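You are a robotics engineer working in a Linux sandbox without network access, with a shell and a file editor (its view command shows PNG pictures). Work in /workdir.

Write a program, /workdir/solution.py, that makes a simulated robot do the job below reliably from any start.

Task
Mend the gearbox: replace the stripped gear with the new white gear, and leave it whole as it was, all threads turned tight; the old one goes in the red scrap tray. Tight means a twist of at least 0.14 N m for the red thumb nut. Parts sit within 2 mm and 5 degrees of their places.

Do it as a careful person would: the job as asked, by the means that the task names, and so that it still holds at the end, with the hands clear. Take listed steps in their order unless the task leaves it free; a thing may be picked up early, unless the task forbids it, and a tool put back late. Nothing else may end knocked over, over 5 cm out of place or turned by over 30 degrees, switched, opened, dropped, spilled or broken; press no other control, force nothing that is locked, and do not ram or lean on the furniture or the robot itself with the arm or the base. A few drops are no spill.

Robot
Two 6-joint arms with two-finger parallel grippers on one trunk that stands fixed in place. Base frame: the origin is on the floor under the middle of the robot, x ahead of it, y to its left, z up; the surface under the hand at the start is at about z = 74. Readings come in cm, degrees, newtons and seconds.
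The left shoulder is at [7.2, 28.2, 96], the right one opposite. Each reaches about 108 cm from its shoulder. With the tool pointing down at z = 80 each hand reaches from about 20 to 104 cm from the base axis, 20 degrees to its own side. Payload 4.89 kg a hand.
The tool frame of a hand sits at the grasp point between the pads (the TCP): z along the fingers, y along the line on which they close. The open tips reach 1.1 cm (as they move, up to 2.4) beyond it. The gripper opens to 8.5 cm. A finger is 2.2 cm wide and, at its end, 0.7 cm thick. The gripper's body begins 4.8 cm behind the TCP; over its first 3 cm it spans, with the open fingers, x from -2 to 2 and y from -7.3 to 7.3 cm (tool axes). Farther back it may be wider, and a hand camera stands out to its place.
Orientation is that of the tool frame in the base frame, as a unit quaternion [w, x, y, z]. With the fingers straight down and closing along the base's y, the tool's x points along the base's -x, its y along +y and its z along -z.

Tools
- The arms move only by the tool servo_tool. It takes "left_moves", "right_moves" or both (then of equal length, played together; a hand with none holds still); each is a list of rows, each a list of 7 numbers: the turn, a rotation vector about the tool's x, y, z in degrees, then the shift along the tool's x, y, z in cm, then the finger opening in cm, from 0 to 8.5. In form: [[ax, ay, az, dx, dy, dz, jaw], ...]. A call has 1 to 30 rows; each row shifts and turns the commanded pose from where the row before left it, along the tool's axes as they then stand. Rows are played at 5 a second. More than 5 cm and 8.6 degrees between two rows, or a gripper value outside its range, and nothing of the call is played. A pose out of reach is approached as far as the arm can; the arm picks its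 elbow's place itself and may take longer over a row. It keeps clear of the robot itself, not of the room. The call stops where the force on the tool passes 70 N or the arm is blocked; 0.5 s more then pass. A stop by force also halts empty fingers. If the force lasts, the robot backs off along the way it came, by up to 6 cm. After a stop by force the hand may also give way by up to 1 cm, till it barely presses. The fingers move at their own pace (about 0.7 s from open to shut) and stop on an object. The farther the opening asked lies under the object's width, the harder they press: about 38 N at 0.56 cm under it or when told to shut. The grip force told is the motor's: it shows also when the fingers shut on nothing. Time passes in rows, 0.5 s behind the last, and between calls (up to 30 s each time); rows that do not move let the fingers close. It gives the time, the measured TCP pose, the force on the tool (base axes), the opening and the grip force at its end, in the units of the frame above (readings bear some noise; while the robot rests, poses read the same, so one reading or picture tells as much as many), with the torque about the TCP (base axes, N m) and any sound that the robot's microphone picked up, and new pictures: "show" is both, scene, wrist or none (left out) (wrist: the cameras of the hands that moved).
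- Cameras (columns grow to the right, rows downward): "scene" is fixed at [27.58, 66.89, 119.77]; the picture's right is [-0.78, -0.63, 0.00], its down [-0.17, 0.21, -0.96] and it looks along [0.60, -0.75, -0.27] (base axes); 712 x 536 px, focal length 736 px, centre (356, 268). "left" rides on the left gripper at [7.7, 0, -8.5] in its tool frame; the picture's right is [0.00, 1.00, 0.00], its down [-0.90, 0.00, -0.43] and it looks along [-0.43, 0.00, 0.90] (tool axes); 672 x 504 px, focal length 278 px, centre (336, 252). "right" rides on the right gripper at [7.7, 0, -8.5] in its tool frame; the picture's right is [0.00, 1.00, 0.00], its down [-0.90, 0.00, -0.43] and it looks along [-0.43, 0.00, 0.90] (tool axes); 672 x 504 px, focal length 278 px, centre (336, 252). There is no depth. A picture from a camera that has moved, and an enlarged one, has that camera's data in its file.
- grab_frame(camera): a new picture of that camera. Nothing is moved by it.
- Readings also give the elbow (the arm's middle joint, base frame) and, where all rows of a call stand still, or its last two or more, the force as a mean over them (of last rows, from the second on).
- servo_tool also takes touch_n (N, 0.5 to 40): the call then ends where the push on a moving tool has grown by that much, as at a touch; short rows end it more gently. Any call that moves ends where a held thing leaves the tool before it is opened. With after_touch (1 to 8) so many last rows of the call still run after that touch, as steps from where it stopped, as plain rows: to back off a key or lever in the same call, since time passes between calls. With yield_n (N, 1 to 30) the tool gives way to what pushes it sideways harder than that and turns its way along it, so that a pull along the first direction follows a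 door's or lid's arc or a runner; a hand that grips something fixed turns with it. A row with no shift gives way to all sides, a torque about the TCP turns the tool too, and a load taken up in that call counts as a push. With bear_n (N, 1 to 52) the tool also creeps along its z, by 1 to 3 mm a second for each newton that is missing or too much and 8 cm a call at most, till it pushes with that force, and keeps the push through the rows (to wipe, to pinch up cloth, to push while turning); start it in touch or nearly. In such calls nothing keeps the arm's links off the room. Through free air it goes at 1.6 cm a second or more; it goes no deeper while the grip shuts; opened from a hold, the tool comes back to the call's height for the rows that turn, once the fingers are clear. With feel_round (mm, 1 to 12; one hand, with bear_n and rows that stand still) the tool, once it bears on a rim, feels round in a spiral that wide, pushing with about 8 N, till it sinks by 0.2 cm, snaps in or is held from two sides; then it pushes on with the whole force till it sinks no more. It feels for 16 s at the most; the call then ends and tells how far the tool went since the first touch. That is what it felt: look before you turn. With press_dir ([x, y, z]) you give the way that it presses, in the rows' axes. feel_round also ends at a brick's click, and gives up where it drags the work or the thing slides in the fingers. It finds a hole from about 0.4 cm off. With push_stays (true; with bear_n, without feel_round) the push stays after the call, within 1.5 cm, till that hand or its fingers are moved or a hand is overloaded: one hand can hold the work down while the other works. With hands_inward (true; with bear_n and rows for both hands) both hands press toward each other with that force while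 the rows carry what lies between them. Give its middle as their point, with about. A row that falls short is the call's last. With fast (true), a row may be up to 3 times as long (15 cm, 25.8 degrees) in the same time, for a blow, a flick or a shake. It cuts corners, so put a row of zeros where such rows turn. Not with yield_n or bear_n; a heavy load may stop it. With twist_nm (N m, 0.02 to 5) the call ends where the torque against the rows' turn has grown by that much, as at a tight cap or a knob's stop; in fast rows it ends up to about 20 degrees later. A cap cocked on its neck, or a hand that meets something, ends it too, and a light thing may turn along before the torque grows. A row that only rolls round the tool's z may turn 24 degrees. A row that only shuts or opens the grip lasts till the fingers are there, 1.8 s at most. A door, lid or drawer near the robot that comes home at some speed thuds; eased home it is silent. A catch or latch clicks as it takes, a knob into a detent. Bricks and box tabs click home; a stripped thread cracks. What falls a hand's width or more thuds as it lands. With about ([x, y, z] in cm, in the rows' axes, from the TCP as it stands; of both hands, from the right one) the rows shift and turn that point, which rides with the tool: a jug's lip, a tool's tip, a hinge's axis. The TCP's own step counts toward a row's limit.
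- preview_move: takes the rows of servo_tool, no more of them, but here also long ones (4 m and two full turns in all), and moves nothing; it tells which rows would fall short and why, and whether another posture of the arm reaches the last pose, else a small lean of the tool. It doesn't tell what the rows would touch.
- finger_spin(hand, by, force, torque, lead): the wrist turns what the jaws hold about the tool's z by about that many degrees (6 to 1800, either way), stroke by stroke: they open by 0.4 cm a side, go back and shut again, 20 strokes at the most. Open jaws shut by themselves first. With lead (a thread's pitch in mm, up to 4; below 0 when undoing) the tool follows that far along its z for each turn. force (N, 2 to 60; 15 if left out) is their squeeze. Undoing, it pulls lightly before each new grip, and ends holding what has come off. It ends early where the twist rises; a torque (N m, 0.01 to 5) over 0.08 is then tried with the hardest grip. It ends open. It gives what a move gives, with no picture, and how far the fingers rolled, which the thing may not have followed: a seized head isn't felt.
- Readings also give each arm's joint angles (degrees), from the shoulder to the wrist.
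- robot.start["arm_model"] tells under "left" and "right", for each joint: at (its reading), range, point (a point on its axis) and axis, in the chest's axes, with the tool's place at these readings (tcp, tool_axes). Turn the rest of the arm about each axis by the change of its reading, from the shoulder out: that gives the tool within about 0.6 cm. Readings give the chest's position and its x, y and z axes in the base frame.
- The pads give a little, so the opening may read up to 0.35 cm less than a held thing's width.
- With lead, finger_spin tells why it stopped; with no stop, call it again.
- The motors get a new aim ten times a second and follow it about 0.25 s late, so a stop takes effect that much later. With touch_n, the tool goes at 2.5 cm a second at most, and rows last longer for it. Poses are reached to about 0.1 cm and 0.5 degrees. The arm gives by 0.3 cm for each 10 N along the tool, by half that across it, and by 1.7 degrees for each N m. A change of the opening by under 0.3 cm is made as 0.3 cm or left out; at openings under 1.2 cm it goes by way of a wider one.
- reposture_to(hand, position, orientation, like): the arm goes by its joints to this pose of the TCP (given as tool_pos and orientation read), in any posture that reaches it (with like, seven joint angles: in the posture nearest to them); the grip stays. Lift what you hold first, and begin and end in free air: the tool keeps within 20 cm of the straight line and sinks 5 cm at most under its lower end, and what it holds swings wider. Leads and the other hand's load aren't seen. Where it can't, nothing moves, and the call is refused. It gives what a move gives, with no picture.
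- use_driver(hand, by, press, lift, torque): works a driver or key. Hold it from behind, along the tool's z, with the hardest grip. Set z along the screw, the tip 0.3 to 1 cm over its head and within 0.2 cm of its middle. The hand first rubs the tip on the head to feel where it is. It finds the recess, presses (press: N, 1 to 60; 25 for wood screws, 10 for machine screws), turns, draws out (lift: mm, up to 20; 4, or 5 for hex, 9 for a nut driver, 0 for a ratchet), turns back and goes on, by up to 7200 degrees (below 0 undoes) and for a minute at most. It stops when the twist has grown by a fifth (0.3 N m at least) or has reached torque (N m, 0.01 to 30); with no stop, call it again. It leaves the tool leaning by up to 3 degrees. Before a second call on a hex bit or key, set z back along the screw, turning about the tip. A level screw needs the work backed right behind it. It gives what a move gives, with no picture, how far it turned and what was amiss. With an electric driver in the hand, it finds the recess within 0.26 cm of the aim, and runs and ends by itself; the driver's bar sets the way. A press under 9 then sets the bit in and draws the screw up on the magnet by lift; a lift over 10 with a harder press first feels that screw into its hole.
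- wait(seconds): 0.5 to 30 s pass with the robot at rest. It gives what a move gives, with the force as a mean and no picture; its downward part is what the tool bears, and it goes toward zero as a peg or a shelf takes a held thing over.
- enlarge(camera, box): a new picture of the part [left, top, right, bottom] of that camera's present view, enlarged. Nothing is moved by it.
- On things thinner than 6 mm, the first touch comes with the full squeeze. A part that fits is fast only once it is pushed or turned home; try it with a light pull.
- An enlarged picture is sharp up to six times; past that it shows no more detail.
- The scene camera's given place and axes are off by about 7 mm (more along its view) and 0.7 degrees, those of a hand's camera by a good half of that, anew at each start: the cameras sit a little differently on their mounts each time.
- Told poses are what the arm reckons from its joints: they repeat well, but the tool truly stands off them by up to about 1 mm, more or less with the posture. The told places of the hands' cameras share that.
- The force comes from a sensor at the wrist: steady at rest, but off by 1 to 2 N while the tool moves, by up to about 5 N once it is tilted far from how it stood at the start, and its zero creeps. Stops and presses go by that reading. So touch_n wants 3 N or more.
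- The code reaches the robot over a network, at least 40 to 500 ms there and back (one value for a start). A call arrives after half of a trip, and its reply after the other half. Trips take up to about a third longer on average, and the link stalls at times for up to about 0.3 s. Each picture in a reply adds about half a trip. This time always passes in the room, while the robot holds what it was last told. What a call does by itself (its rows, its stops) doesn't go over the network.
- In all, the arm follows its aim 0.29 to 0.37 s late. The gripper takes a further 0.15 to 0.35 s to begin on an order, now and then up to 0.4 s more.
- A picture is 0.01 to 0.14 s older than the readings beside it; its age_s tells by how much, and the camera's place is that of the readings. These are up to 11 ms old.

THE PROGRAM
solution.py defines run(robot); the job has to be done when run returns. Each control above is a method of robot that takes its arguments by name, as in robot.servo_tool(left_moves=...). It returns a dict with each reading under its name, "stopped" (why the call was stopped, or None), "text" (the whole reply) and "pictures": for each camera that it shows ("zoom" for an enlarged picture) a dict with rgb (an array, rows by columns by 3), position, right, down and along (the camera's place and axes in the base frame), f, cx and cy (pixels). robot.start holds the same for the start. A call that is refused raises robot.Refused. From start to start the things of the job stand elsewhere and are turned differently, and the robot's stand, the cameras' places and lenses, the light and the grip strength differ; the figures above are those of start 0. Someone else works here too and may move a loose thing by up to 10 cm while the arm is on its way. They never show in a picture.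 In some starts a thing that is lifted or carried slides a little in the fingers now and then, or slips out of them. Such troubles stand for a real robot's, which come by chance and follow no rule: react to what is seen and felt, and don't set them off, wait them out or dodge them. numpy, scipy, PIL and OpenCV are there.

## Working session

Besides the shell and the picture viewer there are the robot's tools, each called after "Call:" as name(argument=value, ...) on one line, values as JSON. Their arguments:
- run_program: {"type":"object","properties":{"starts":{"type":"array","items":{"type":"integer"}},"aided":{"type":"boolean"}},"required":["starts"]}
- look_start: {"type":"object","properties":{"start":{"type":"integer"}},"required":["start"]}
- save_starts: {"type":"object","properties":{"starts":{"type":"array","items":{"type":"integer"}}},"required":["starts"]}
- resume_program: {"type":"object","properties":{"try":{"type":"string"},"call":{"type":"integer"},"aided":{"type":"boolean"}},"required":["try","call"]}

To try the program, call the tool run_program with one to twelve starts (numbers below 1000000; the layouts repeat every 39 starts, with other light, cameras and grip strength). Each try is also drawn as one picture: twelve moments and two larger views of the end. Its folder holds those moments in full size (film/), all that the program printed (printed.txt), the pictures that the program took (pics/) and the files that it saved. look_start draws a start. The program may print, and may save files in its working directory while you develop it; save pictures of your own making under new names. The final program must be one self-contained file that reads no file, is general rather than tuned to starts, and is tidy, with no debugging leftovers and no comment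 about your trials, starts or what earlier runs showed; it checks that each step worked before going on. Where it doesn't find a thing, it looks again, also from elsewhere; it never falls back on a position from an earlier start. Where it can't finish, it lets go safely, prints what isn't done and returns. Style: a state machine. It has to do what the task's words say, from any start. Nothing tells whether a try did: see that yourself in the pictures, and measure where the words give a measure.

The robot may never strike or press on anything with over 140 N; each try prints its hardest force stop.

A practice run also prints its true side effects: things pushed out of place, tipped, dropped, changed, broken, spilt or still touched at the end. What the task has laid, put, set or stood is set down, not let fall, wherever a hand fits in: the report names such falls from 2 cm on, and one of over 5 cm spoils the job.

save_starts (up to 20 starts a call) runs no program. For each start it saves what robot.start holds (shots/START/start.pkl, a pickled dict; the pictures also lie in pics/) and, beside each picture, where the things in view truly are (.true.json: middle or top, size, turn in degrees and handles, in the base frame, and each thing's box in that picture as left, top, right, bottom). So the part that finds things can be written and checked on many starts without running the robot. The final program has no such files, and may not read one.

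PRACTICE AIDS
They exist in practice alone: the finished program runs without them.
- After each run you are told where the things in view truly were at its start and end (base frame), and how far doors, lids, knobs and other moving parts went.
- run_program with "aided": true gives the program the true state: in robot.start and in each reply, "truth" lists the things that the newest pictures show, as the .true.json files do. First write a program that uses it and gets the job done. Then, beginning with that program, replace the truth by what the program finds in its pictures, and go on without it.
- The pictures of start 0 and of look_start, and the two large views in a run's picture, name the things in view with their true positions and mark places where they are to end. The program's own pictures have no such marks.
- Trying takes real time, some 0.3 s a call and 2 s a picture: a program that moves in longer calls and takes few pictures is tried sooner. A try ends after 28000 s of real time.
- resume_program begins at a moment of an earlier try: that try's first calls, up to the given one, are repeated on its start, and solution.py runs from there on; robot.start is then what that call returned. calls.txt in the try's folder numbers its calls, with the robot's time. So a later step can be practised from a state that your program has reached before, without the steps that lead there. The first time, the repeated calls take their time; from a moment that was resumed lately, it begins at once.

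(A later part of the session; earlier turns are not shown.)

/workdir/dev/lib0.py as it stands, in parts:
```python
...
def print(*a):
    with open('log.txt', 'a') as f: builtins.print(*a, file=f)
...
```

```bash
cd /workdir; cat > dev/rect.py <<'E'
import pickle, numpy as np, cv2, sys
from scipy.spatial.transform import Rotation as Rot
from PIL import Image
C=np.r_[-0.55,0.042,-0.073,np.radians([-0.17,0.01,0.517])]
def proj(pic,P,c=C):
    A=np.array([pic['right'],pic['down'],pic['along']]).T
    q=(P-pic['position']-A@c[:3])@(A@Rot.from_rotvec(c[3:6]).as_matrix())
    return q[...,:2]/q[...,2:]*pic['f']+[pic['cx']-0.5,pic['cy']-0.5]
def rect(f,c,half,N=660,tick=0.5):
    pic=pickle.load(open(f,'rb'))['pic']
    g=(np.arange(N)-N/2)/N*2*half
    P=np.stack([c[0]+g[:,None]+0*g[None],c[1]+g[None]+0*g[:,None],np.full((N,N),c[2])],-1)
    uv=proj(pic,P).astype(np.float32)
    im=cv2.remap(pic['rgb'],uv[...,0],uv[...,1],cv2.INTER_CUBIC)
    for a in np.arange(-int(half/tick),int(half/tick)+1)*tick:
        for b in np.arange(-int(half/tick),int(half/tick)+1)*tick:
            cv2.circle(im,(int(round(N/2+a/half*N/2)),int(round(N/2+b/half*N/2))),1,(0,255,255) if a or b else (255,0,255),-1)
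    return im
if __name__=='__main__':
    r='runs/008_start0/'
    ims=[rect(r+'nutB_parked_0.pkl',[64.45,24.95,75.4],1.32,tick=0.2),rect(r+'green_parked_0.pkl',[64.4,7.9,74.7],3.3),rect(r+'green_parked_0.pkl',[64.4,7.9,75.7],1.32,tick=0.2),
     rect(r+'yellow_parked_0.pkl',[64.45,16.9,74.7],3.3),rect(r+'yellow_parked_0.pkl',[64.45,16.9,77.6],1.32,tick=.2),rect(r+'cover_parked_0.pkl',[55.5,17.95,74.5],11,tick=1)]
    Image.fromarray(np.vstack([np.hstack(ims[:3]),np.hstack(ims[3:])])).save('pics/a.png')
E
python3 dev/rect.py
```

```text
(no output)
```

View /workdir/pics/a.png

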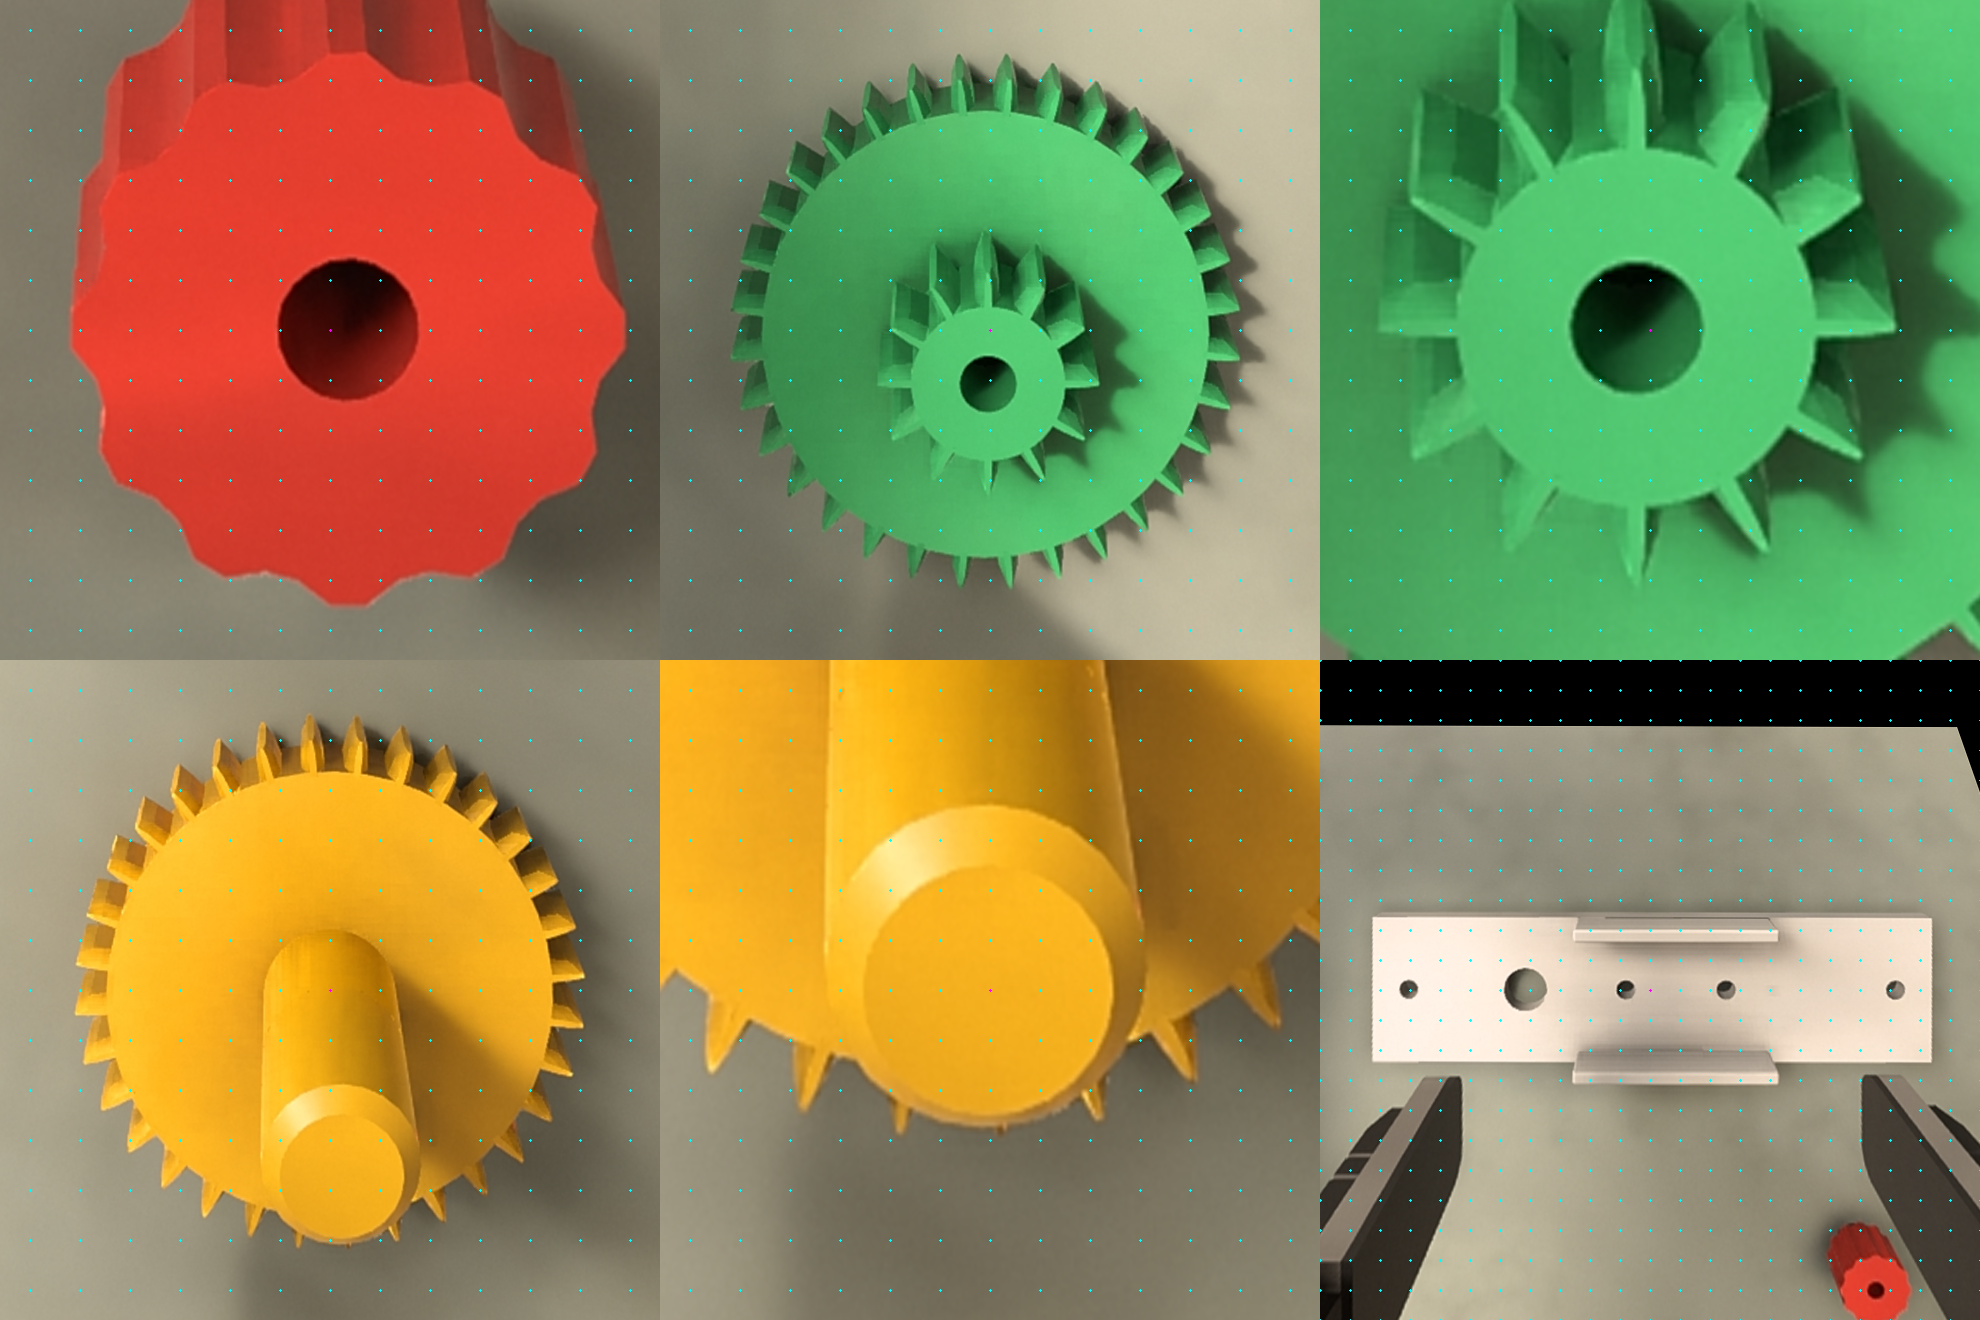

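```bash
cd /workdir; mkdir -p src; cat > src/a_vision.py <<'E'
"""Mend the gearbox: swap its stripped gear for the new white one.

The job is a state machine (class Job). It takes off the thumb nuts, the cover and
the gears, scraps the stripped gear, builds the box up again and tightens the nuts.
Things are found by fitting their known outlines to the edges in the hand cameras'
pictures. Lengths are in cm, angles in degrees, poses are 4 x 4 matrices.
"""
import cv2
import numpy as np
from scipy.optimize import least_squares
from scipy.spatial import cKDTree
from scipy.spatial.transform import Rotation

# ---------------------------------------------------------------- geometry

UP = np.array([0.0, 0.0, 1.0])


def pose(place=(0, 0, 0), yaw=0.0, turn=None):
    """A pose from a place and either a yaw or a rotation vector."""
    out = np.eye(4)
    out[:3, :3] = Rotation.from_rotvec(UP * yaw if turn is None else turn, degrees=True).as_matrix()
    out[:3, 3] = place
    return out


def shifted(frame, by):
    return pose(by) @ frame


def inverse(frame):
    return np.linalg.inv(frame)


def apply(frame, points):
    """Points carried by one pose, or by each of a stack of poses."""
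    points = np.asarray(points, float)
    if points.ndim == 1:
        return frame[..., :3, :3] @ points + frame[..., :3, 3]
    return points @ np.swapaxes(frame[..., :3, :3], -1, -2) + frame[..., None, :3, 3]


def unit(vectors):
    return vectors / np.maximum(np.linalg.norm(vectors, axis=-1, keepdims=True), 1e-9)


def turn_of(frame):
    return Rotation.from_matrix(frame[:3, :3]).as_rotvec(degrees=True)


def yaw_of(frame):
    """The turn about the vertical that is left when the lean is taken out."""
    return np.degrees(np.arctan2(frame[1, 0] - frame[0, 1], frame[0, 0] + frame[1, 1]))


def tilt_of(frame):
    return np.degrees(np.arccos(np.clip(frame[2, 2], -1, 1)))


def wrap(angle):
    return (angle + 180.0) % 360.0 - 180.0


# ---------------------------------------------------------------- shapes


class Shape:
    """A thing's edges, the solids that can hide edges, and spots of known colour."""

    def __init__(self, radius=0.0, height=0.0, period=0.0):
        self.radius, self.height = radius, height
        self.period = period  # the yaw after which it looks the same; 0 if round
        self.middle = UP * height / 2
        self.points, self.tangents = np.zeros((0, 3)), np.zeros((0, 3))
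        self.boxes, self.drums, self.rods, self.spots = [], [], [], []

    def line(self, start, end, step):
        start, end = np.array(start, float), np.array(end, float)
        count = max(1, round(np.linalg.norm(end - start) / step))
        share = (np.arange(count)[:, None] + 0.5) / count
        self.points = np.vstack([self.points, start + share * (end - start)])
        self.tangents = np.vstack([self.tangents, np.tile(unit(end - start), (count, 1))])

    def loop(self, corners, z, step):
        for k, corner in enumerate(corners):
            self.line([*corners[k - 1], z], [*corner, z], step)

    def rectangle(self, xs, ys, z, step):
        self.loop([(xs[0], ys[0]), (xs[1], ys[0]), (xs[1], ys[1]), (xs[0], ys[1])], z, step)

    def ring(self, radius, z, count, x=0.0):
        angle = 2 * np.pi * (np.arange(count) + 0.5) / count
        cos, sin, zero = np.cos(angle), np.sin(angle), np.zeros(count)
        self.points = np.vstack([self.points, np.c_[x + radius * cos, radius * sin, zero + z]])
        self.tangents = np.vstack([self.tangents, np.c_[-sin, cos, zero]])

    def box(self, xs, ys, zs):
        self.boxes.append(np.sort([xs, ys, zs]).T)

    def drum(self, radius, zs, x=0.0):
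        self.drums.append((x, radius, zs))

    def rod(self, radius, zs, count, x=0.0):
        """A drum whose two flanks show as edges."""
        self.drum(radius, zs, x)
        self.rods.append((x, radius, np.linspace(*zs, count + 2)[1:-1]))

    def edges(self, eye):
        points, tangents = [self.points], [self.tangents]
        for x, radius, heights in self.rods:
            towards = np.arctan2(eye[1], eye[0] - x)
            spread = np.arccos(min(1.0, radius / max(np.hypot(eye[0] - x, eye[1]), 1e-6)))
            for angle in (towards - spread, towards + spread):
                foot = np.array([x + radius * np.cos(angle), radius * np.sin(angle), 0])
                points.append(foot + heights[:, None] * UP)
                tangents.append(np.tile(UP, (len(heights), 1)))
        return np.vstack(points), np.vstack(tangents)

    def hides(self, points, eye, skin=0.02):
        """Which of the points lie behind one of the solids, as seen from the eye."""
        rays = eye - points
        rays[np.abs(rays) < 1e-9] = 1e-9
        hidden = np.zeros(len(points), bool)
        for low, high in self.boxes:
            cuts = np.sort([(low + skin - points) / rays, (high - skin - points) / rays], axis=0)
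            hidden |= np.maximum(cuts[0].max(1), 0) < np.minimum(cuts[1].min(1), 1)
        for x, radius, zs in self.drums:
            start = points[:, :2] - [x, 0]
            a, b = (rays[:, :2] ** 2).sum(1), (rays[:, :2] * start).sum(1)
            half = np.sqrt(np.maximum(b * b - a * ((start ** 2).sum(1) - (radius - skin) ** 2), 0))
            cuts = np.sort((np.array([[zs[0] + skin], [zs[1] - skin]]) - points[:, 2]) / rays[:, 2], axis=0)
            hidden |= (np.maximum(cuts[0], (-b - half) / a).clip(0, None)
                       < np.minimum(cuts[1], (-b + half) / a).clip(None, 1))
        return hidden


# The gearbox's frame: the origin under the middle of the bed, x towards the motor.
STUD_X = 8.1
SHAFT_X = {"first": 2.46, "second": -0.88, "output": -4.22}
SEAT_Z = {"first": 5.3, "second": 6.2, "output": 7.1, "cover": 8.2, "nut": 8.7}
SHAFT_TIP_Z, STUD_TIP_Z, HUB_TOP_Z = 8.9, 10.0, 10.7
BOARD_THICKNESS = 1.2


def circle_of_spots(colour, radius, z, count=6):
    angles = 2 * np.pi * np.arange(count) / count
    return [(colour, (radius * np.cos(a), radius * np.sin(a), z)) for a in angles]


def nut_shape():
    shape = Shape(1.1, 1.4, period=30)
    lobe = [(-4, 1.105), (4, 1.105), (9.5, 1.04), (15, 1.02), (20.5, 1.04)]
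    corners = [(r * np.cos(np.radians(30 * k + a)), r * np.sin(np.radians(30 * k + a)))
               for k in range(12) for a, r in lobe]
    shape.loop(corners, 1.4, 0.06)
    shape.loop(corners, 0.4, 0.06)
    shape.ring(0.28, 1.4, 50)
    shape.drum(1.04, (0.4, 1.4))
    shape.spots = circle_of_spots("red", 0.65, 1.4)
    return shape


def gear_shape(colour):
    """A wheel with a pinion on top."""
    shape = Shape(2.55, 1.7)
    shape.ring(2.22, 0.7, 150)
    shape.ring(0.71, 1.7, 65)
    shape.ring(0.265, 1.7, 40)
    shape.drum(2.22, (0, 0.7))
    shape.drum(0.95, (0.7, 1.7))
    shape.spots = circle_of_spots(colour, 1.65, 0.7)
    return shape


def output_gear_shape():
    """A wheel with a long hub on top."""
    shape = Shape(2.55, 3.6)
    shape.ring(2.22, 0.7, 150)
    shape.ring(0.65, 3.45, 40)
    shape.ring(0.5, 3.6, 40)
    shape.drum(2.22, (0, 0.7))
    shape.rod(0.65, (0.7, 3.45), 15)
    shape.spots = circle_of_spots("yellow", 1.65, 0.7)
    return shape


def cover_shape():
    shape = Shape(9.6, 1.6, period=360)
    for z in (0.0, 0.5):
        shape.rectangle((-9.3, 9.3), (-2.4, 2.4), z, 0.3)
    shape.box((-9.3, 9.3), (-2.4, 2.4), (0, 0.5))
    for side in (-1, 1):
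        shape.rectangle((-2.4, 4.0), (side * 2.1, side * 2.4), 1.6, 0.4)
        shape.box((-2.4, 4.0), (side * 2.1, side * 2.45), (0.4, 1.6))
    for x in (-STUD_X, SHAFT_X["second"], SHAFT_X["first"], STUD_X):
        shape.ring(0.3, 0.5, 20, x)
    shape.ring(0.72, 0.5, 40, SHAFT_X["output"])
    shape.spots = [("grey", (x, y, 0.5)) for x in (0.8, -6.2, 6.2) for y in (-1.2, 1.2)]
    return shape


def closed_box_shape():
    """The cover with the nuts on it and the output hub through it."""
    shape = cover_shape()
    shape.spots = [("red", (x, y, 1.9)) for y in (0.6, -0.6) for x in (STUD_X, -STUD_X)]
    shape.spots += [("yellow", (SHAFT_X["output"], 0, 2.3)), ("grey", (0.8, 0, 0.5))]
    for x in (-STUD_X, STUD_X):
        shape.ring(0.28, 1.9, 20, x)
        shape.drum(1.1, (0.4, 1.9), x)
    shape.rod(0.65, (0.4, 2.35), 8, SHAFT_X["output"])
    return shape


def bed_shape():
    shape = Shape(9.8, 10.0, period=360)
    shape.rectangle((-9.3, 9.3), (-2.9, 2.9), 5.1, 0.3)
    shape.box((-9.3, 9.3), (-2.9, 2.9), (0, 5.1))
    for x in (-STUD_X, STUD_X):
        shape.rod(0.6, (5.1, SEAT_Z["cover"]), 8, x)
        shape.ring(0.6, SEAT_Z["cover"], 30, x)
        shape.rod(0.245, (SEAT_Z["cover"], STUD_TIP_Z - 0.25), 6, x)
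        shape.ring(0.125, STUD_TIP_Z, 10, x)
    for name, x in SHAFT_X.items():
        shape.ring(0.45, SEAT_Z[name], 20, x)
        shape.rod(0.25, (SEAT_Z[name], SHAFT_TIP_Z - 0.25), 6, x)
        shape.ring(0.125, SHAFT_TIP_Z, 10, x)
    return shape


def tray_shape():
    shape = Shape(7.1, 2.2, period=180)
    shape.rectangle((-5.5, 5.5), (-4.5, 4.5), 2.2, 0.3)
    shape.rectangle((-5.1, 5.1), (-4.1, 4.1), 2.2, 0.6)
    shape.rectangle((-5.5, 5.5), (-4.5, 4.5), 0.0, 0.4)
    shape.box((-5.5, 5.5), (-4.5, 4.5), (0, 0.4))
    shape.spots = [("red", (x, y, 1.3)) for x in (-3.8, 3.8) for y in (0, -2.8, 2.8)]
    return shape


def finger_reach(opening):
    """How far the finger tips stand out beyond the TCP."""
    return np.sqrt(5.715 ** 2 - (opening / 2 - 0.53) ** 2) - 3.29


def gripper_shape(opening):
    shape, half, tip = Shape(), opening / 2 - 0.06, finger_reach(opening) + 0.08
    for side in (-1, 1):
        shape.box((-1.2, 1.2), (side * half, side * (half + 0.9)), (tip - 4.0, tip))
        shape.box((-0.8, 0.8), (side * half, side * (half + 1.7)), (tip - 4.0, tip))
        shape.box((-1.9, 1.9), (side * min(half, 2.2), side * 7.3), (-5.0, tip - 3.7))
    shape.box((-3.8, 3.8), (-7.3, 7.3), (-15.0, -4.8))
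    return shape


NUT, COVER, CLOSED_BOX, BED, TRAY = nut_shape(), cover_shape(), closed_box_shape(), bed_shape(), tray_shape()

# ---------------------------------------------------------------- seeing

# name: (hue, how far from it, least and most saturation)
COLOURS = {"red": (2, 14, 0.45, 1), "green": (135, 45, 0.33, 1), "yellow": (43, 14, 0.68, 1),
           "tan": (40, 18, 0.2, 0.68), "grey": (0, 180, 0, 0.36)}
DIRECTIONS = 12


class View:
    """One picture, its camera, its edges, and the things known to be in the way."""

    def __init__(self, picture, mount_error, blockers=()):
        self.rgb = np.ascontiguousarray(picture["rgb"], np.uint8)
        self.told = np.eye(4)
        self.told[:3] = np.array([picture[k] for k in ("right", "down", "along", "position")]).T
        self.camera = self.told @ mount_error
        self.focal = picture["f"]
        self.centre = np.array([picture["cx"], picture["cy"]]) - 0.5
        self.size = np.array(self.rgb.shape[1::-1])
        self.blockers = list(blockers)
        self._find_edges()

    def _find_edges(self):
        logs = np.log(cv2.GaussianBlur(self.rgb.astype(np.float32), (0, 0), 1.1) + 25)
        dx, dy = (cv2.Scharr(logs, -1, *order, scale=1 / 32) for order in ((1, 0), (0, 1)))
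        xx, yy, xy = (dx * dx).sum(2), (dy * dy).sum(2), (dx * dy).sum(2)
        strength = np.sqrt((xx + yy + np.hypot(xx - yy, 2 * xy)) / 2)
        angle = np.arctan2(2 * xy, xx - yy) / 2
        rows, cols = np.indices(strength.shape, np.float32)
        ahead, behind = (cv2.remap(strength, cols + s * np.cos(angle), rows + s * np.sin(angle),
                                   cv2.INTER_CUBIC, borderMode=cv2.BORDER_REPLICATE) for s in (1, -1))
        crest = (strength > ahead) & (strength >= behind) & (strength > max(0.015, 3 * np.median(strength)))
        offset = (ahead - behind)[crest] / (2 * (2 * strength - ahead - behind)[crest])
        normal = angle[crest]
        self.edges = np.c_[cols[crest] + offset * np.cos(normal), rows[crest] + offset * np.sin(normal)]
        self.tree = cKDTree(self._key(self.edges, normal))
        self.distances = np.stack([
            cv2.distanceTransform((~(crest & (np.cos(2 * (angle - k * np.pi / DIRECTIONS)) > 0.8))).astype(np.uint8),
                                  cv2.DIST_L2, 3) for k in range(DIRECTIONS)]).clip(0, 1000)

    @staticmethod
    def _key(pixels, normal):
        return np.c_[pixels, 4 * np.cos(2 * normal), 4 * np.sin(2 * normal)]

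    def project(self, points):
        local = (points - self.camera[:3, 3]) @ self.camera[:3, :3]
        return self.centre + self.focal * local[..., :2] / np.maximum(local[..., 2:], 0.1)

    def on_plane(self, pixels, z):
        rays = np.c_[(pixels - self.centre) / self.focal, np.ones(len(pixels))] @ self.camera[:3, :3].T
        return self.camera[:3, 3] + rays * (z - self.camera[2, 3]) / np.minimum(rays[:, 2:], -0.05)

    def scale(self, point):
        """Pixels for each cm at a point."""
        return self.focal / max((point - self.camera[:3, 3]) @ self.camera[:3, 2], 1.0)

    def within(self, pixels):
        return ((pixels > 2) & (pixels < self.size - 3)).all(-1)

    def cell(self, pixels):
        whole = np.rint(pixels).astype(int).clip(0, self.size - 1)
        return whole[..., 1], whole[..., 0]

    def shows(self, points):
        shown = self.within(self.project(points))
        for shape, frame in self.blockers:
            back = inverse(frame)
            shown &= ~shape.hides(apply(back, points), apply(back, self.camera[:3, 3]))
        return shown

    def mask(self, colour):
        hue, width, least, most = COLOURS[colour]
        hsv = cv2.cvtColor(cv2.blur(self.rgb, (3, 3)).astype(np.float32) / 255, cv2.COLOR_RGB2HSV)
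        return ((np.abs(wrap(hsv[..., 0] - hue)) <= width) & (hsv[..., 1] >= least)
                & (hsv[..., 1] <= most) & (hsv[..., 2] > 0.08))

    def outline(self, shape, frame, blocked=True):
        """The shape's edge points and tangents that can be seen, in its own frame."""
        eye = apply(inverse(frame), self.camera[:3, 3])
        points, tangents = shape.edges(eye)
        seen = ~shape.hides(points, eye)
        if blocked:
            seen &= self.shows(apply(frame, points))
        return points[seen], tangents[seen]

    def trace(self, frames, points, tangents):
        """Where edge points fall in the picture, and the angle of their normals."""
        pixels = self.project(apply(frames, points))
        along = self.project(apply(frames, points + 0.01 * tangents)) - pixels
        return pixels, np.arctan2(along[..., 0], -along[..., 1])

    def likeness(self, frames, points, tangents, width):
        """For each pose, the share of the outline that has a like edge within about width pixels."""
        pixels, normal = self.trace(frames, points, tangents)
        direction = np.rint(normal * DIRECTIONS / np.pi).astype(int) % DIRECTIONS
        distance = self.distances[(direction, *self.cell(pixels))]
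        return (self.within(pixels) / (1 + (distance / width) ** 2)).mean(-1)

    def match(self, frame, points, tangents, width):
        """For each edge point: its normal, the way along it to the nearest like edge, and a weight."""
        pixels, angle = self.trace(frame, points, tangents)
        normal = np.c_[np.cos(angle), np.sin(angle)]
        if not len(self.edges):
            return normal, np.zeros(len(points)), np.zeros(len(points))
        distance, nearest = self.tree.query(self._key(pixels, angle))
        miss = ((self.edges[nearest] - pixels) * normal).sum(1)
        return normal, miss, np.exp(-(miss / width) ** 2 / 2 - (distance / (width + 2.5)) ** 4 / 2)

    def colour_share(self, shape, frame):
        """The share of the shape's spots in sight that have their colour."""
        points = apply(frame, [point for _, point in shape.spots])
        masks = {colour: self.mask(colour) for colour in dict(shape.spots)}
        right = np.array([masks[colour][self.cell(pixel)]
                          for (colour, _), pixel in zip(shape.spots, self.project(points))])
        shown = self.shows(points)
        return right[shown].mean() if shown.any() else 0.0


def fit(view, shape, guess, spread, axes=np.eye(3)):
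    """The pose near a guess at which the shape's outline best lies on the picture's edges.

    spread is the doubt about the guess: three shifts along and three turns about the axes.
    Returns the pose and the share of the outline that was met.
    """
    spread = np.array(spread, float)
    pivot = apply(guess, shape.middle)

    def poses(steps):
        moves = np.atleast_2d(steps) * spread
        turns = Rotation.from_rotvec(moves[:, 3:] @ axes.T, degrees=True).as_matrix()
        out = np.tile(guess, (len(moves), 1, 1))
        out[:, :3, :3] = turns @ guess[:3, :3]
        out[:, :3, 3] = pivot + turns @ (guess[:3, 3] - pivot) + moves[:, :3] @ axes.T
        return out

    def settle(step, widths):
        points, tangents = view.outline(shape, poses(step)[0])
        if len(points) < 30:
            return 0.0, step
        for width in widths:
            frames = poses(np.vstack([step, step + 0.01 * np.eye(6)]))
            normal, miss, weight = view.match(frames[0], points, tangents, width)
            pixels = view.project(apply(frames, points))
            slope = ((pixels[1:] - pixels[0]) * normal).sum(-1) / 0.01
            pull = slope * weight / width ** 2
            step = step + np.linalg.solve(pull @ slope.T + 2 * np.eye(6), pull @ miss - 2 * step)
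        return view.match(poses(step)[0], points, tangents, widths[-1])[2].mean(), step

    points, tangents = view.outline(shape, guess)
    if len(points) < 30:
        return guess, 0.0
    dice = np.random.default_rng(0)
    some = dice.permutation(len(points))[:90]
    width = max(1.5, 0.2 * view.scale(pivot) * spread[:3].max())
    steps = dice.normal(size=(3000, 6))
    steps[0] = 0
    steps = steps[np.argsort(-view.likeness(poses(steps), points[some], tangents[some], width))[:40]]
    for reach in (0.4, 0.25, 0.15, 0.08):
        width = max(1.5, 0.6 * width)
        brood = steps + reach * dice.normal(size=(30, *steps.shape)) * np.linspace(0, 1, 30)[:, None, None]
        scores = view.likeness(poses(brood.reshape(-1, 6)), points[some], tangents[some], width).reshape(30, -1)
        steps = brood[scores.argmax(0), np.arange(len(steps))][np.argsort(-scores.max(0))]
    trials = [settle(step, (4, 3, 2, 1.5, 1, 1)) for step in [np.zeros(6), *steps[:14]]]
    _, step = max(trials, key=lambda trial: trial[0] - 0.002 * trial[1] @ trial[1])
    score, step = settle(step, (2, 1.5, 1, 1, 1, 1))
    return poses(step)[0], score


def search(view, shape, z, count=3):
    """Rough poses, best first, at which the shape may stand upright at height z."""
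    masks = {colour: view.mask(colour) for colour in dict(shape.spots)}
    colour, anchor = shape.spots[0]
    stride = 2 if masks[colour].sum() * shape.period < 5e6 else 4
    pixels = stride * np.argwhere(masks[colour][::stride, ::stride])[:, ::-1]
    places = view.on_plane(pixels, z + anchor[2])
    places = places[np.linalg.norm(places - view.camera[:3, 3], axis=1) < 75]
    found = []
    for yaw in np.arange(0, shape.period, 5.0) if shape.period > 30 else [0.0]:
        frames = np.tile(pose(yaw=yaw), (len(places), 1, 1))
        frames[:, :3, 3] = places - apply(pose(yaw=yaw), anchor)
        right = [masks[colour][view.cell(view.project(apply(frames, point)))] for colour, point in shape.spots]
        frames = frames[np.mean(right, axis=0) > 0.65]
        top = np.flatnonzero(~shape.hides(shape.points, UP * 40))
        some = top[::max(1, len(top) // 50)]
        scores = view.likeness(frames, shape.points[some], shape.tangents[some], stride)
        found += [(scores[k], frames[k]) for k in np.argsort(-scores)[:300]]
    best = []
    for _, frame in sorted(found, key=lambda item: -item[0]):
        if all(np.linalg.norm(frame[:3, 3] - other[:3, 3]) > 3 for other in best):
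            best.append(frame)
        if len(best) == count:
            break
    return best
E
cat > dev/vt.py <<'E'
import sys, pickle, time, numpy as np, cv2
exec(open('/workdir/src/a_vision.py').read())
from PIL import Image
np.set_printoptions(precision=3, suppress=True, linewidth=170)
ME0 = pose([-0.55,0.042,-0.073], turn=[-0.17,0.01,0.517])
def load(f, opening=8.5, me=ME0, blockers=()):
    d = pickle.load(open(f,'rb')); T = np.eye(4); T[:3,:3]=d['R']; T[:3,3]=d['pos']
    return View(d['pic'], me, [(gripper_shape(opening), T), *blockers]), T, d
def draw(v, items, text=''):
    im = v.rgb.copy()
    for shape, fr in items:
        p, t = v.outline(shape, fr)
        if not len(p): continue
        w = v.match(fr, p, t, 1)[2]
        for q, k in zip(v.project(apply(fr, p)), w):
            cv2.circle(im, (int(q[0]*16), int(q[1]*16)), 20, (0,255,255) if k>0.5 else (255,0,255), -1, cv2.LINE_AA, 4)
    cv2.putText(im, text, (5,22), 0, 0.7, (255,255,255), 2)
    return im
def sheet(ims, cols=3, out='/workdir/pics/a.png', W=2000):
    ims = list(ims)
    while len(ims)%cols: ims.append(ims[0]*0)
    im = Image.fromarray(np.vstack([np.hstack(ims[i:i+cols]) for i in range(0,len(ims),cols)]))
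    if im.width>W: im = im.resize((W,int(im.height*W/im.width)), Image.LANCZOS)
    im.save(out)
def desc(fr): return f'{fr[:3,3]} yaw {yaw_of(fr):.1f} axis {np.degrees(fr[:2,2])}'
E
cat > dev/t1.py <<'E'
exec(open('/workdir/dev/vt.py').read())
r='/workdir/runs/008_start0/'; G=gear_shape('green'); Y=output_gear_shape()
ims=[]
for n,sh,p,yaw in [('nutA',NUT,[64.5,31.9,74],0),('nutB',NUT,[64.5,24.9,74],0),('green',G,[64.5,7.9,74],0),('yellow',Y,[64.5,16.9,74],0),('cover',COVER,[55.5,17.9,74],90)]:
    for y in (0,90):
        t0=time.time(); v,T,d=load(r+f'{n}_parked_{y}.pkl'); t1=time.time()
        fr,s=fit(v,sh,pose(np.array(p)+[.2,-.2,.3],yaw),[.3,.3,.5,8,8,{0:0,30:10,360:3}[sh.period]])
        print(n,y,desc(fr),round(s,2),v.colour_share(sh,fr),round(t1-t0,2),round(time.time()-t1,2))
for n,sh,dz,o in [('nutA',NUT,2.7,2.07),('nutB',NUT,2.7,2.07),('green',G,3.35,2.03),('yellow',Y,3.7,1.36),('cover',COVER,2.4,4.8)]:
    for f in (r+n+'_held.pkl',r+n+'_held2.pkl',r.replace('008','009')+n+'_held3.pkl'):
        v,T,d=load(f,o); H=T@pose(turn=[0,180,0])
        fr,s=fit(v,sh,H@pose([0,0,-dz]),[.3,.04,.3,1,8,{0:0,30:10,360:1}[sh.period]],H[:3,:3])
        print(n,'held',desc(inverse(H)@fr),round(s,2),v.colour_share(sh,fr))
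        if f.endswith('held.pkl') and n!='nutB': ims.append(draw(v,[(sh,fr)]))
B=pose([80.4,3.95,75.2],90)
for f in ['after_green_0','afterz_green_90']:
    v,T,d=load(r+f+'.pkl',blockers=[(G,B@pose([2.46,0,5.3]))])
    fr,s=fit(v,BED,B,[.2,.2,.1,0,0,1]); print(f,desc(fr),s); ims.append(draw(v,[(BED,fr)]))
sheet(ims)
E
python3 dev/t1.py
```

```text
nutA 0 [64.618 31.907 73.993] yaw 6.2 axis [ 0.03  -0.154] 0.87 1.0 0.21 0.21
nutA 90 [64.598 31.913 74.011] yaw 6.1 axis [ 0.141 -0.137] 0.89 1.0 0.13 0.2
nutB 0 [64.445 25.018 73.998] yaw -0.0 axis [0.041 0.234] 0.87 1.0 0.09 0.19
nutB 90 [64.425 24.979 74.008] yaw 0.0 axis [-0.031 -0.028] 0.87 1.0 0.1 0.2
green 0 [64.425  7.851 74.023] yaw 0.0 axis [-1.329 -0.176] 0.67 1.0 0.1 0.18
green 90 [64.366  7.905 74.034] yaw 0.0 axis [ 0.017 -1.362] 0.66 1.0 0.09 0.19
yellow 0 [64.476 16.893 74.034] yaw 0.0 axis [-0.745 -0.091] 0.73 1.0 0.09 0.18
yellow 90 [64.43  16.93  74.062] yaw 0.0 axis [ 0.097 -0.878] 0.76 1.0 0.08 0.18
cover 0 [55.458 18.009 74.039] yaw 89.9 axis [-0.183  0.008] 0.84 1.0 0.09 0.19
cover 90 [55.491 18.015 74.04 ] yaw 89.9 axis [-0.034  0.41 ] 0.79 1.0 0.09 0.18
nutA held [ 0.191 -0.042 -2.681] yaw 6.0 axis [0.341 0.144] 0.88 1.0
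nutA held [ 0.034  0.084 -2.688] yaw 6.0 axis [0.461 0.124] 0.81 1.0
nutA held [ 0.134  0.111 -2.702] yaw 6.3 axis [0.05  0.638] 0.82 1.0
nutB held [ 0.123 -0.03  -2.715] yaw 0.1 axis [ 0.194 -0.017] 0.9 1.0
nutB held [-0.046  0.082 -2.69 ] yaw 0.2 axis [0.377 0.125] 0.86 1.0
nutB held [-0.013  0.08  -2.754] yaw -0.5 axis [-0.062  0.477] 0.86 1.0
green held [ 0.153  0.091 -3.507] yaw -0.0 axis [-2.269 -0.152] 0.67 0.5
green held [ 0.14   0.103 -3.465] yaw 0.0 axis [-1.943 -0.149] 0.67 1.0
green held [ 0.139  0.076 -3.426] yaw 0.0 axis [-1.726  0.119] 0.69 0.5
yellow held [ 0.101  0.11  -3.748] yaw -0.0 axis [-0.881 -0.314] 0.67 1.0
yellow held [ 0.104  0.099 -3.775] yaw -0.0 axis [-0.505 -0.166] 0.62 1.0
yellow held [ 0.171  0.055 -3.752] yaw 0.0 axis [-0.247  0.4  ] 0.68 1.0
cover held [ 0.088  0.07  -2.363] yaw -0.1 axis [ 0.513 -0.768] 0.79 1.0
cover held [ 0.058  0.07  -2.304] yaw -0.2 axis [ 0.674 -0.303] 0.79 1.0
cover held [ 0.102  0.036 -2.373] yaw -0.3 axis [ 0.307 -0.592] 0.82 1.0
after_green_0 [80.443  3.95  75.146] yaw 89.9 axis [0. 0.] 0.6367835641752012
afterz_green_90 [80.431  3.994 75.117] yaw 89.9 axis [0. 0.] 0.7702563339596163
```

View /workdir/pics/a.png

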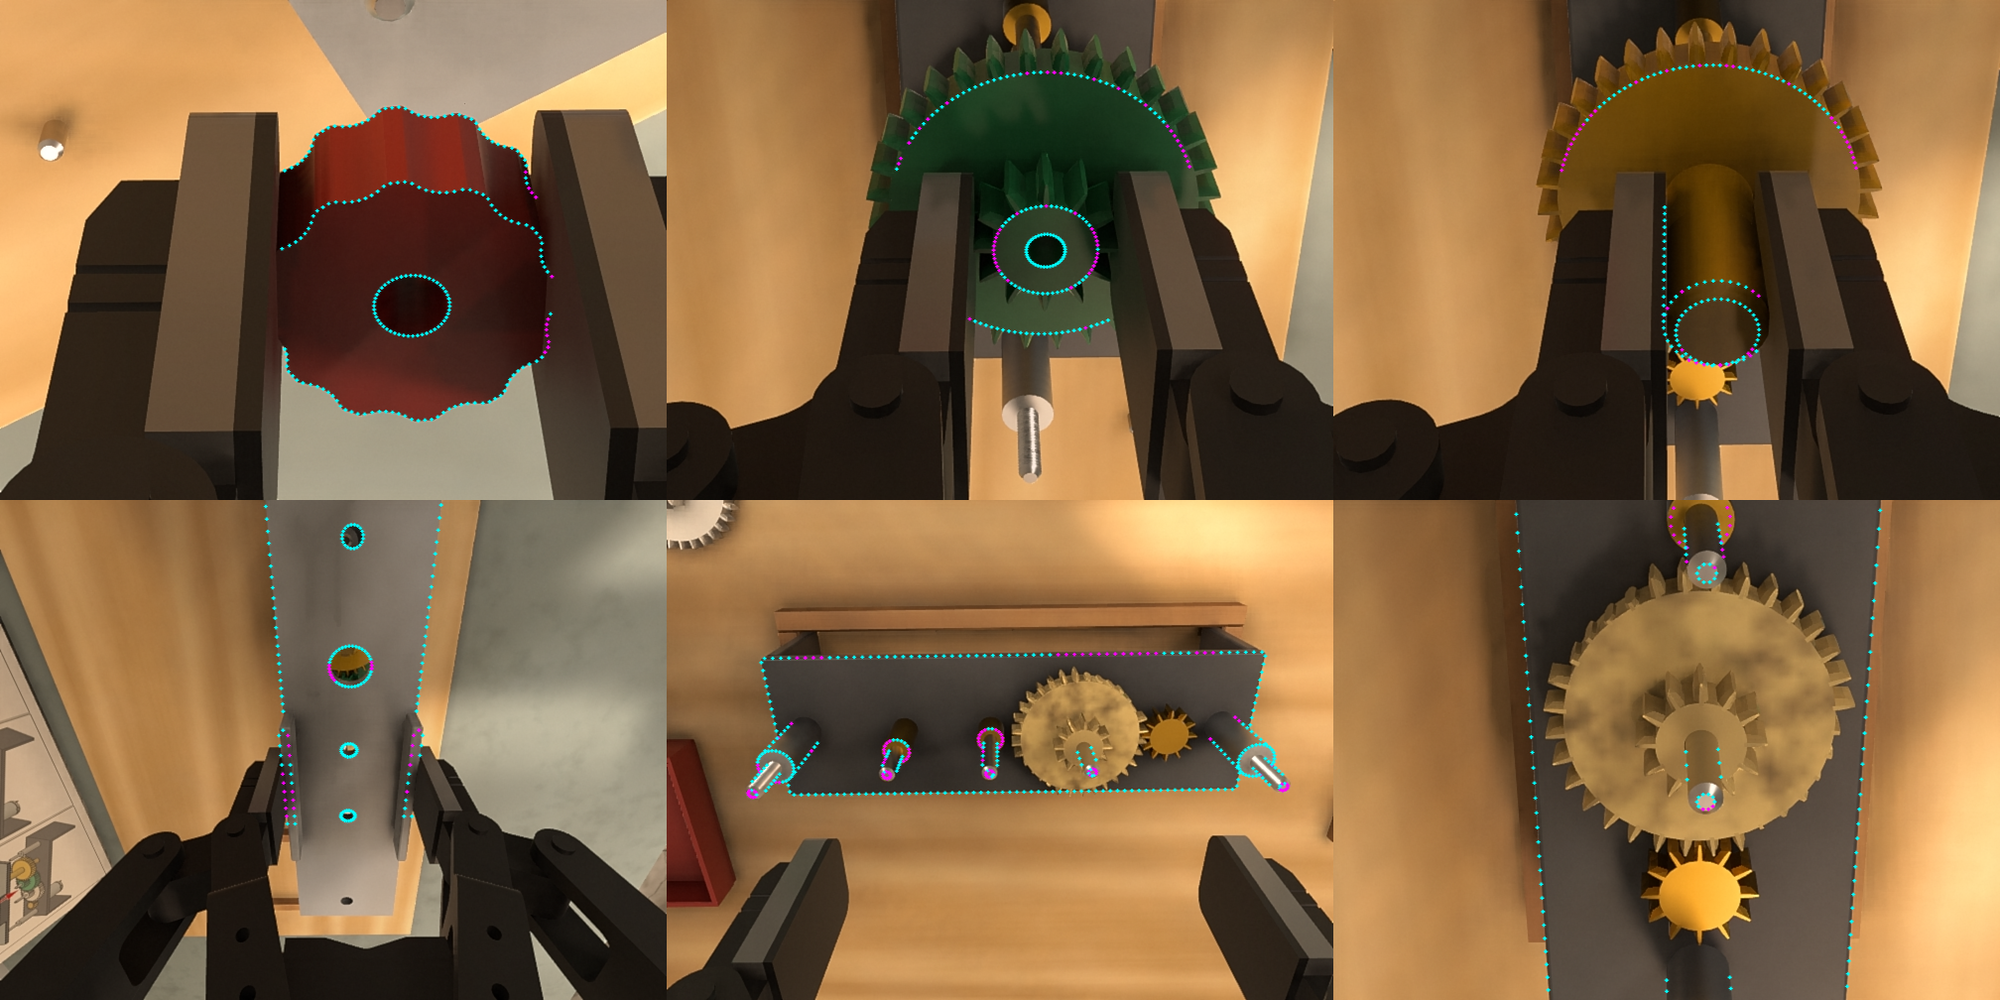

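```bash
cd /workdir; cat > dev/t2.py <<'E'
exec(open('/workdir/dev/vt.py').read())
import glob,os
def one(f):
    d=pickle.load(open(f,'rb')); p=d['pic']; C=np.eye(4); C[:3]=np.array([p[k] for k in ('right','down','along','position')]).T
    T=np.eye(4); T[:3,:3]=d['R']; T[:3,3]=d['pos']
    M=inverse(T)@C
    print(os.path.basename(f)[:18].ljust(18), T[:3,3], round(yaw_of(T@pose(turn=[0,180,0]))), 'mount',M[:3,3], 'tcp in cam', inverse(M)[:3,3], M[:3,2])
for k in range(10): one(f'runs/005_start0/cL{k}_w.pkl')
for n in ['nutA_held','nutA_held2','nutB_held','nutB_held2']: one(f'runs/008_start0/{n}.pkl')
for k in range(4): one(f'runs/007_start9/cR{k}_w.pkl')
E
python3 dev/t2.py
```

```text
cL0_w.pkl          [82.    3.98 92.05] 0 mount [ 7.76  0.07 -8.47] tcp in cam [-0.07   3.37  10.982] [-0.429 -0.     0.903]
cL1_w.pkl          [79.95  3.99 92.02] 60 mount [ 7.622  0.103 -8.45 ] tcp in cam [-0.106  3.242 10.908] [-0.431  0.     0.903]
cL2_w.pkl          [80.07  4.03 91.99] 120 mount [ 7.59   0.015 -8.46 ] tcp in cam [-0.025  3.199 10.906] [-0.431  0.001  0.902]
cL3_w.pkl          [80.09  4.3  92.03] 158 mount [ 7.599 -0.078 -8.469] tcp in cam [ 0.065  3.198 10.92 ] [-0.432  0.001  0.902]
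cL4_w.pkl          [80.17  4.36 92.02] 158 mount [ 7.597 -0.04  -8.464] tcp in cam [ 0.047  3.198 10.915] [-0.432 -0.001  0.902]
cL5_w.pkl          [80.    3.93 92.  ] 0 mount [ 7.747  0.054 -8.445] tcp in cam [-0.065  3.354 10.958] [-0.431  0.001  0.902]
cL6_w.pkl          [80.    4.05 92.  ] 0 mount [ 7.744  0.073 -8.431] tcp in cam [-0.087  3.357 10.944] [-0.431  0.001  0.902]
cL7_w.pkl          [80.02  3.98 91.99] 0 mount [ 7.763  0.053 -8.483] tcp in cam [-0.064  3.356 10.998] [-0.43   0.001  0.903]
cL8_w.pkl          [76.01  3.95 98.96] 0 mount [ 7.741  0.083 -8.484] tcp in cam [-0.087  3.33  10.991] [-0.431  0.     0.902]
cL9_w.pkl          [86.05  3.93 90.98] 0 mount [ 7.723  0.105 -8.505] tcp in cam [-0.089  3.326 10.998] [-0.429 -0.001  0.903]
nutA_held.pkl      [80.46 12.02 90.95] 150 mount [ 7.593 -0.063 -8.485] tcp in cam [ 0.049  3.202 10.927] [-0.43   0.001  0.903]
nutA_held2.pkl     [64.56 31.84 77.74] 0 mount [ 7.726  0.072 -8.481] tcp in cam [-0.08   3.339 10.975] [-0.429  0.001  0.903]
nutB_held.pkl      [80.5  -4.18 91.07] 150 mount [ 7.595 -0.047 -8.464] tcp in cam [ 0.037  3.218 10.908] [-0.43   0.001  0.903]
nutB_held2.pkl     [64.48 24.9  77.74] 0 mount [ 7.739  0.068 -8.486] tcp in cam [-0.081  3.349 10.986] [-0.429  0.001  0.903]
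cR0_w.pkl          [76.42  3.87 92.01] 0 mount [ 7.63   0.025 -8.57 ] tcp in cam [-0.017  3.202 11.018] [-0.43  -0.001  0.903]
cR1_w.pkl          [73.52  3.97 92.02] 70 mount [ 7.648 -0.089 -8.531] tcp in cam [ 0.082  3.261 10.984] [-0.428  0.001  0.904]
cR2_w.pkl          [73.51  3.87 92.04] 140 mount [ 7.732 -0.072 -8.521] tcp in cam [ 0.062  3.313 11.019] [-0.43   0.001  0.903]
cR3_w.pkl          [73.44  3.98 92.01] -160 mount [ 7.785  0.042 -8.512] tcp in cam [-0.045  3.344 11.04 ] [-0.432  0.     0.902]
```

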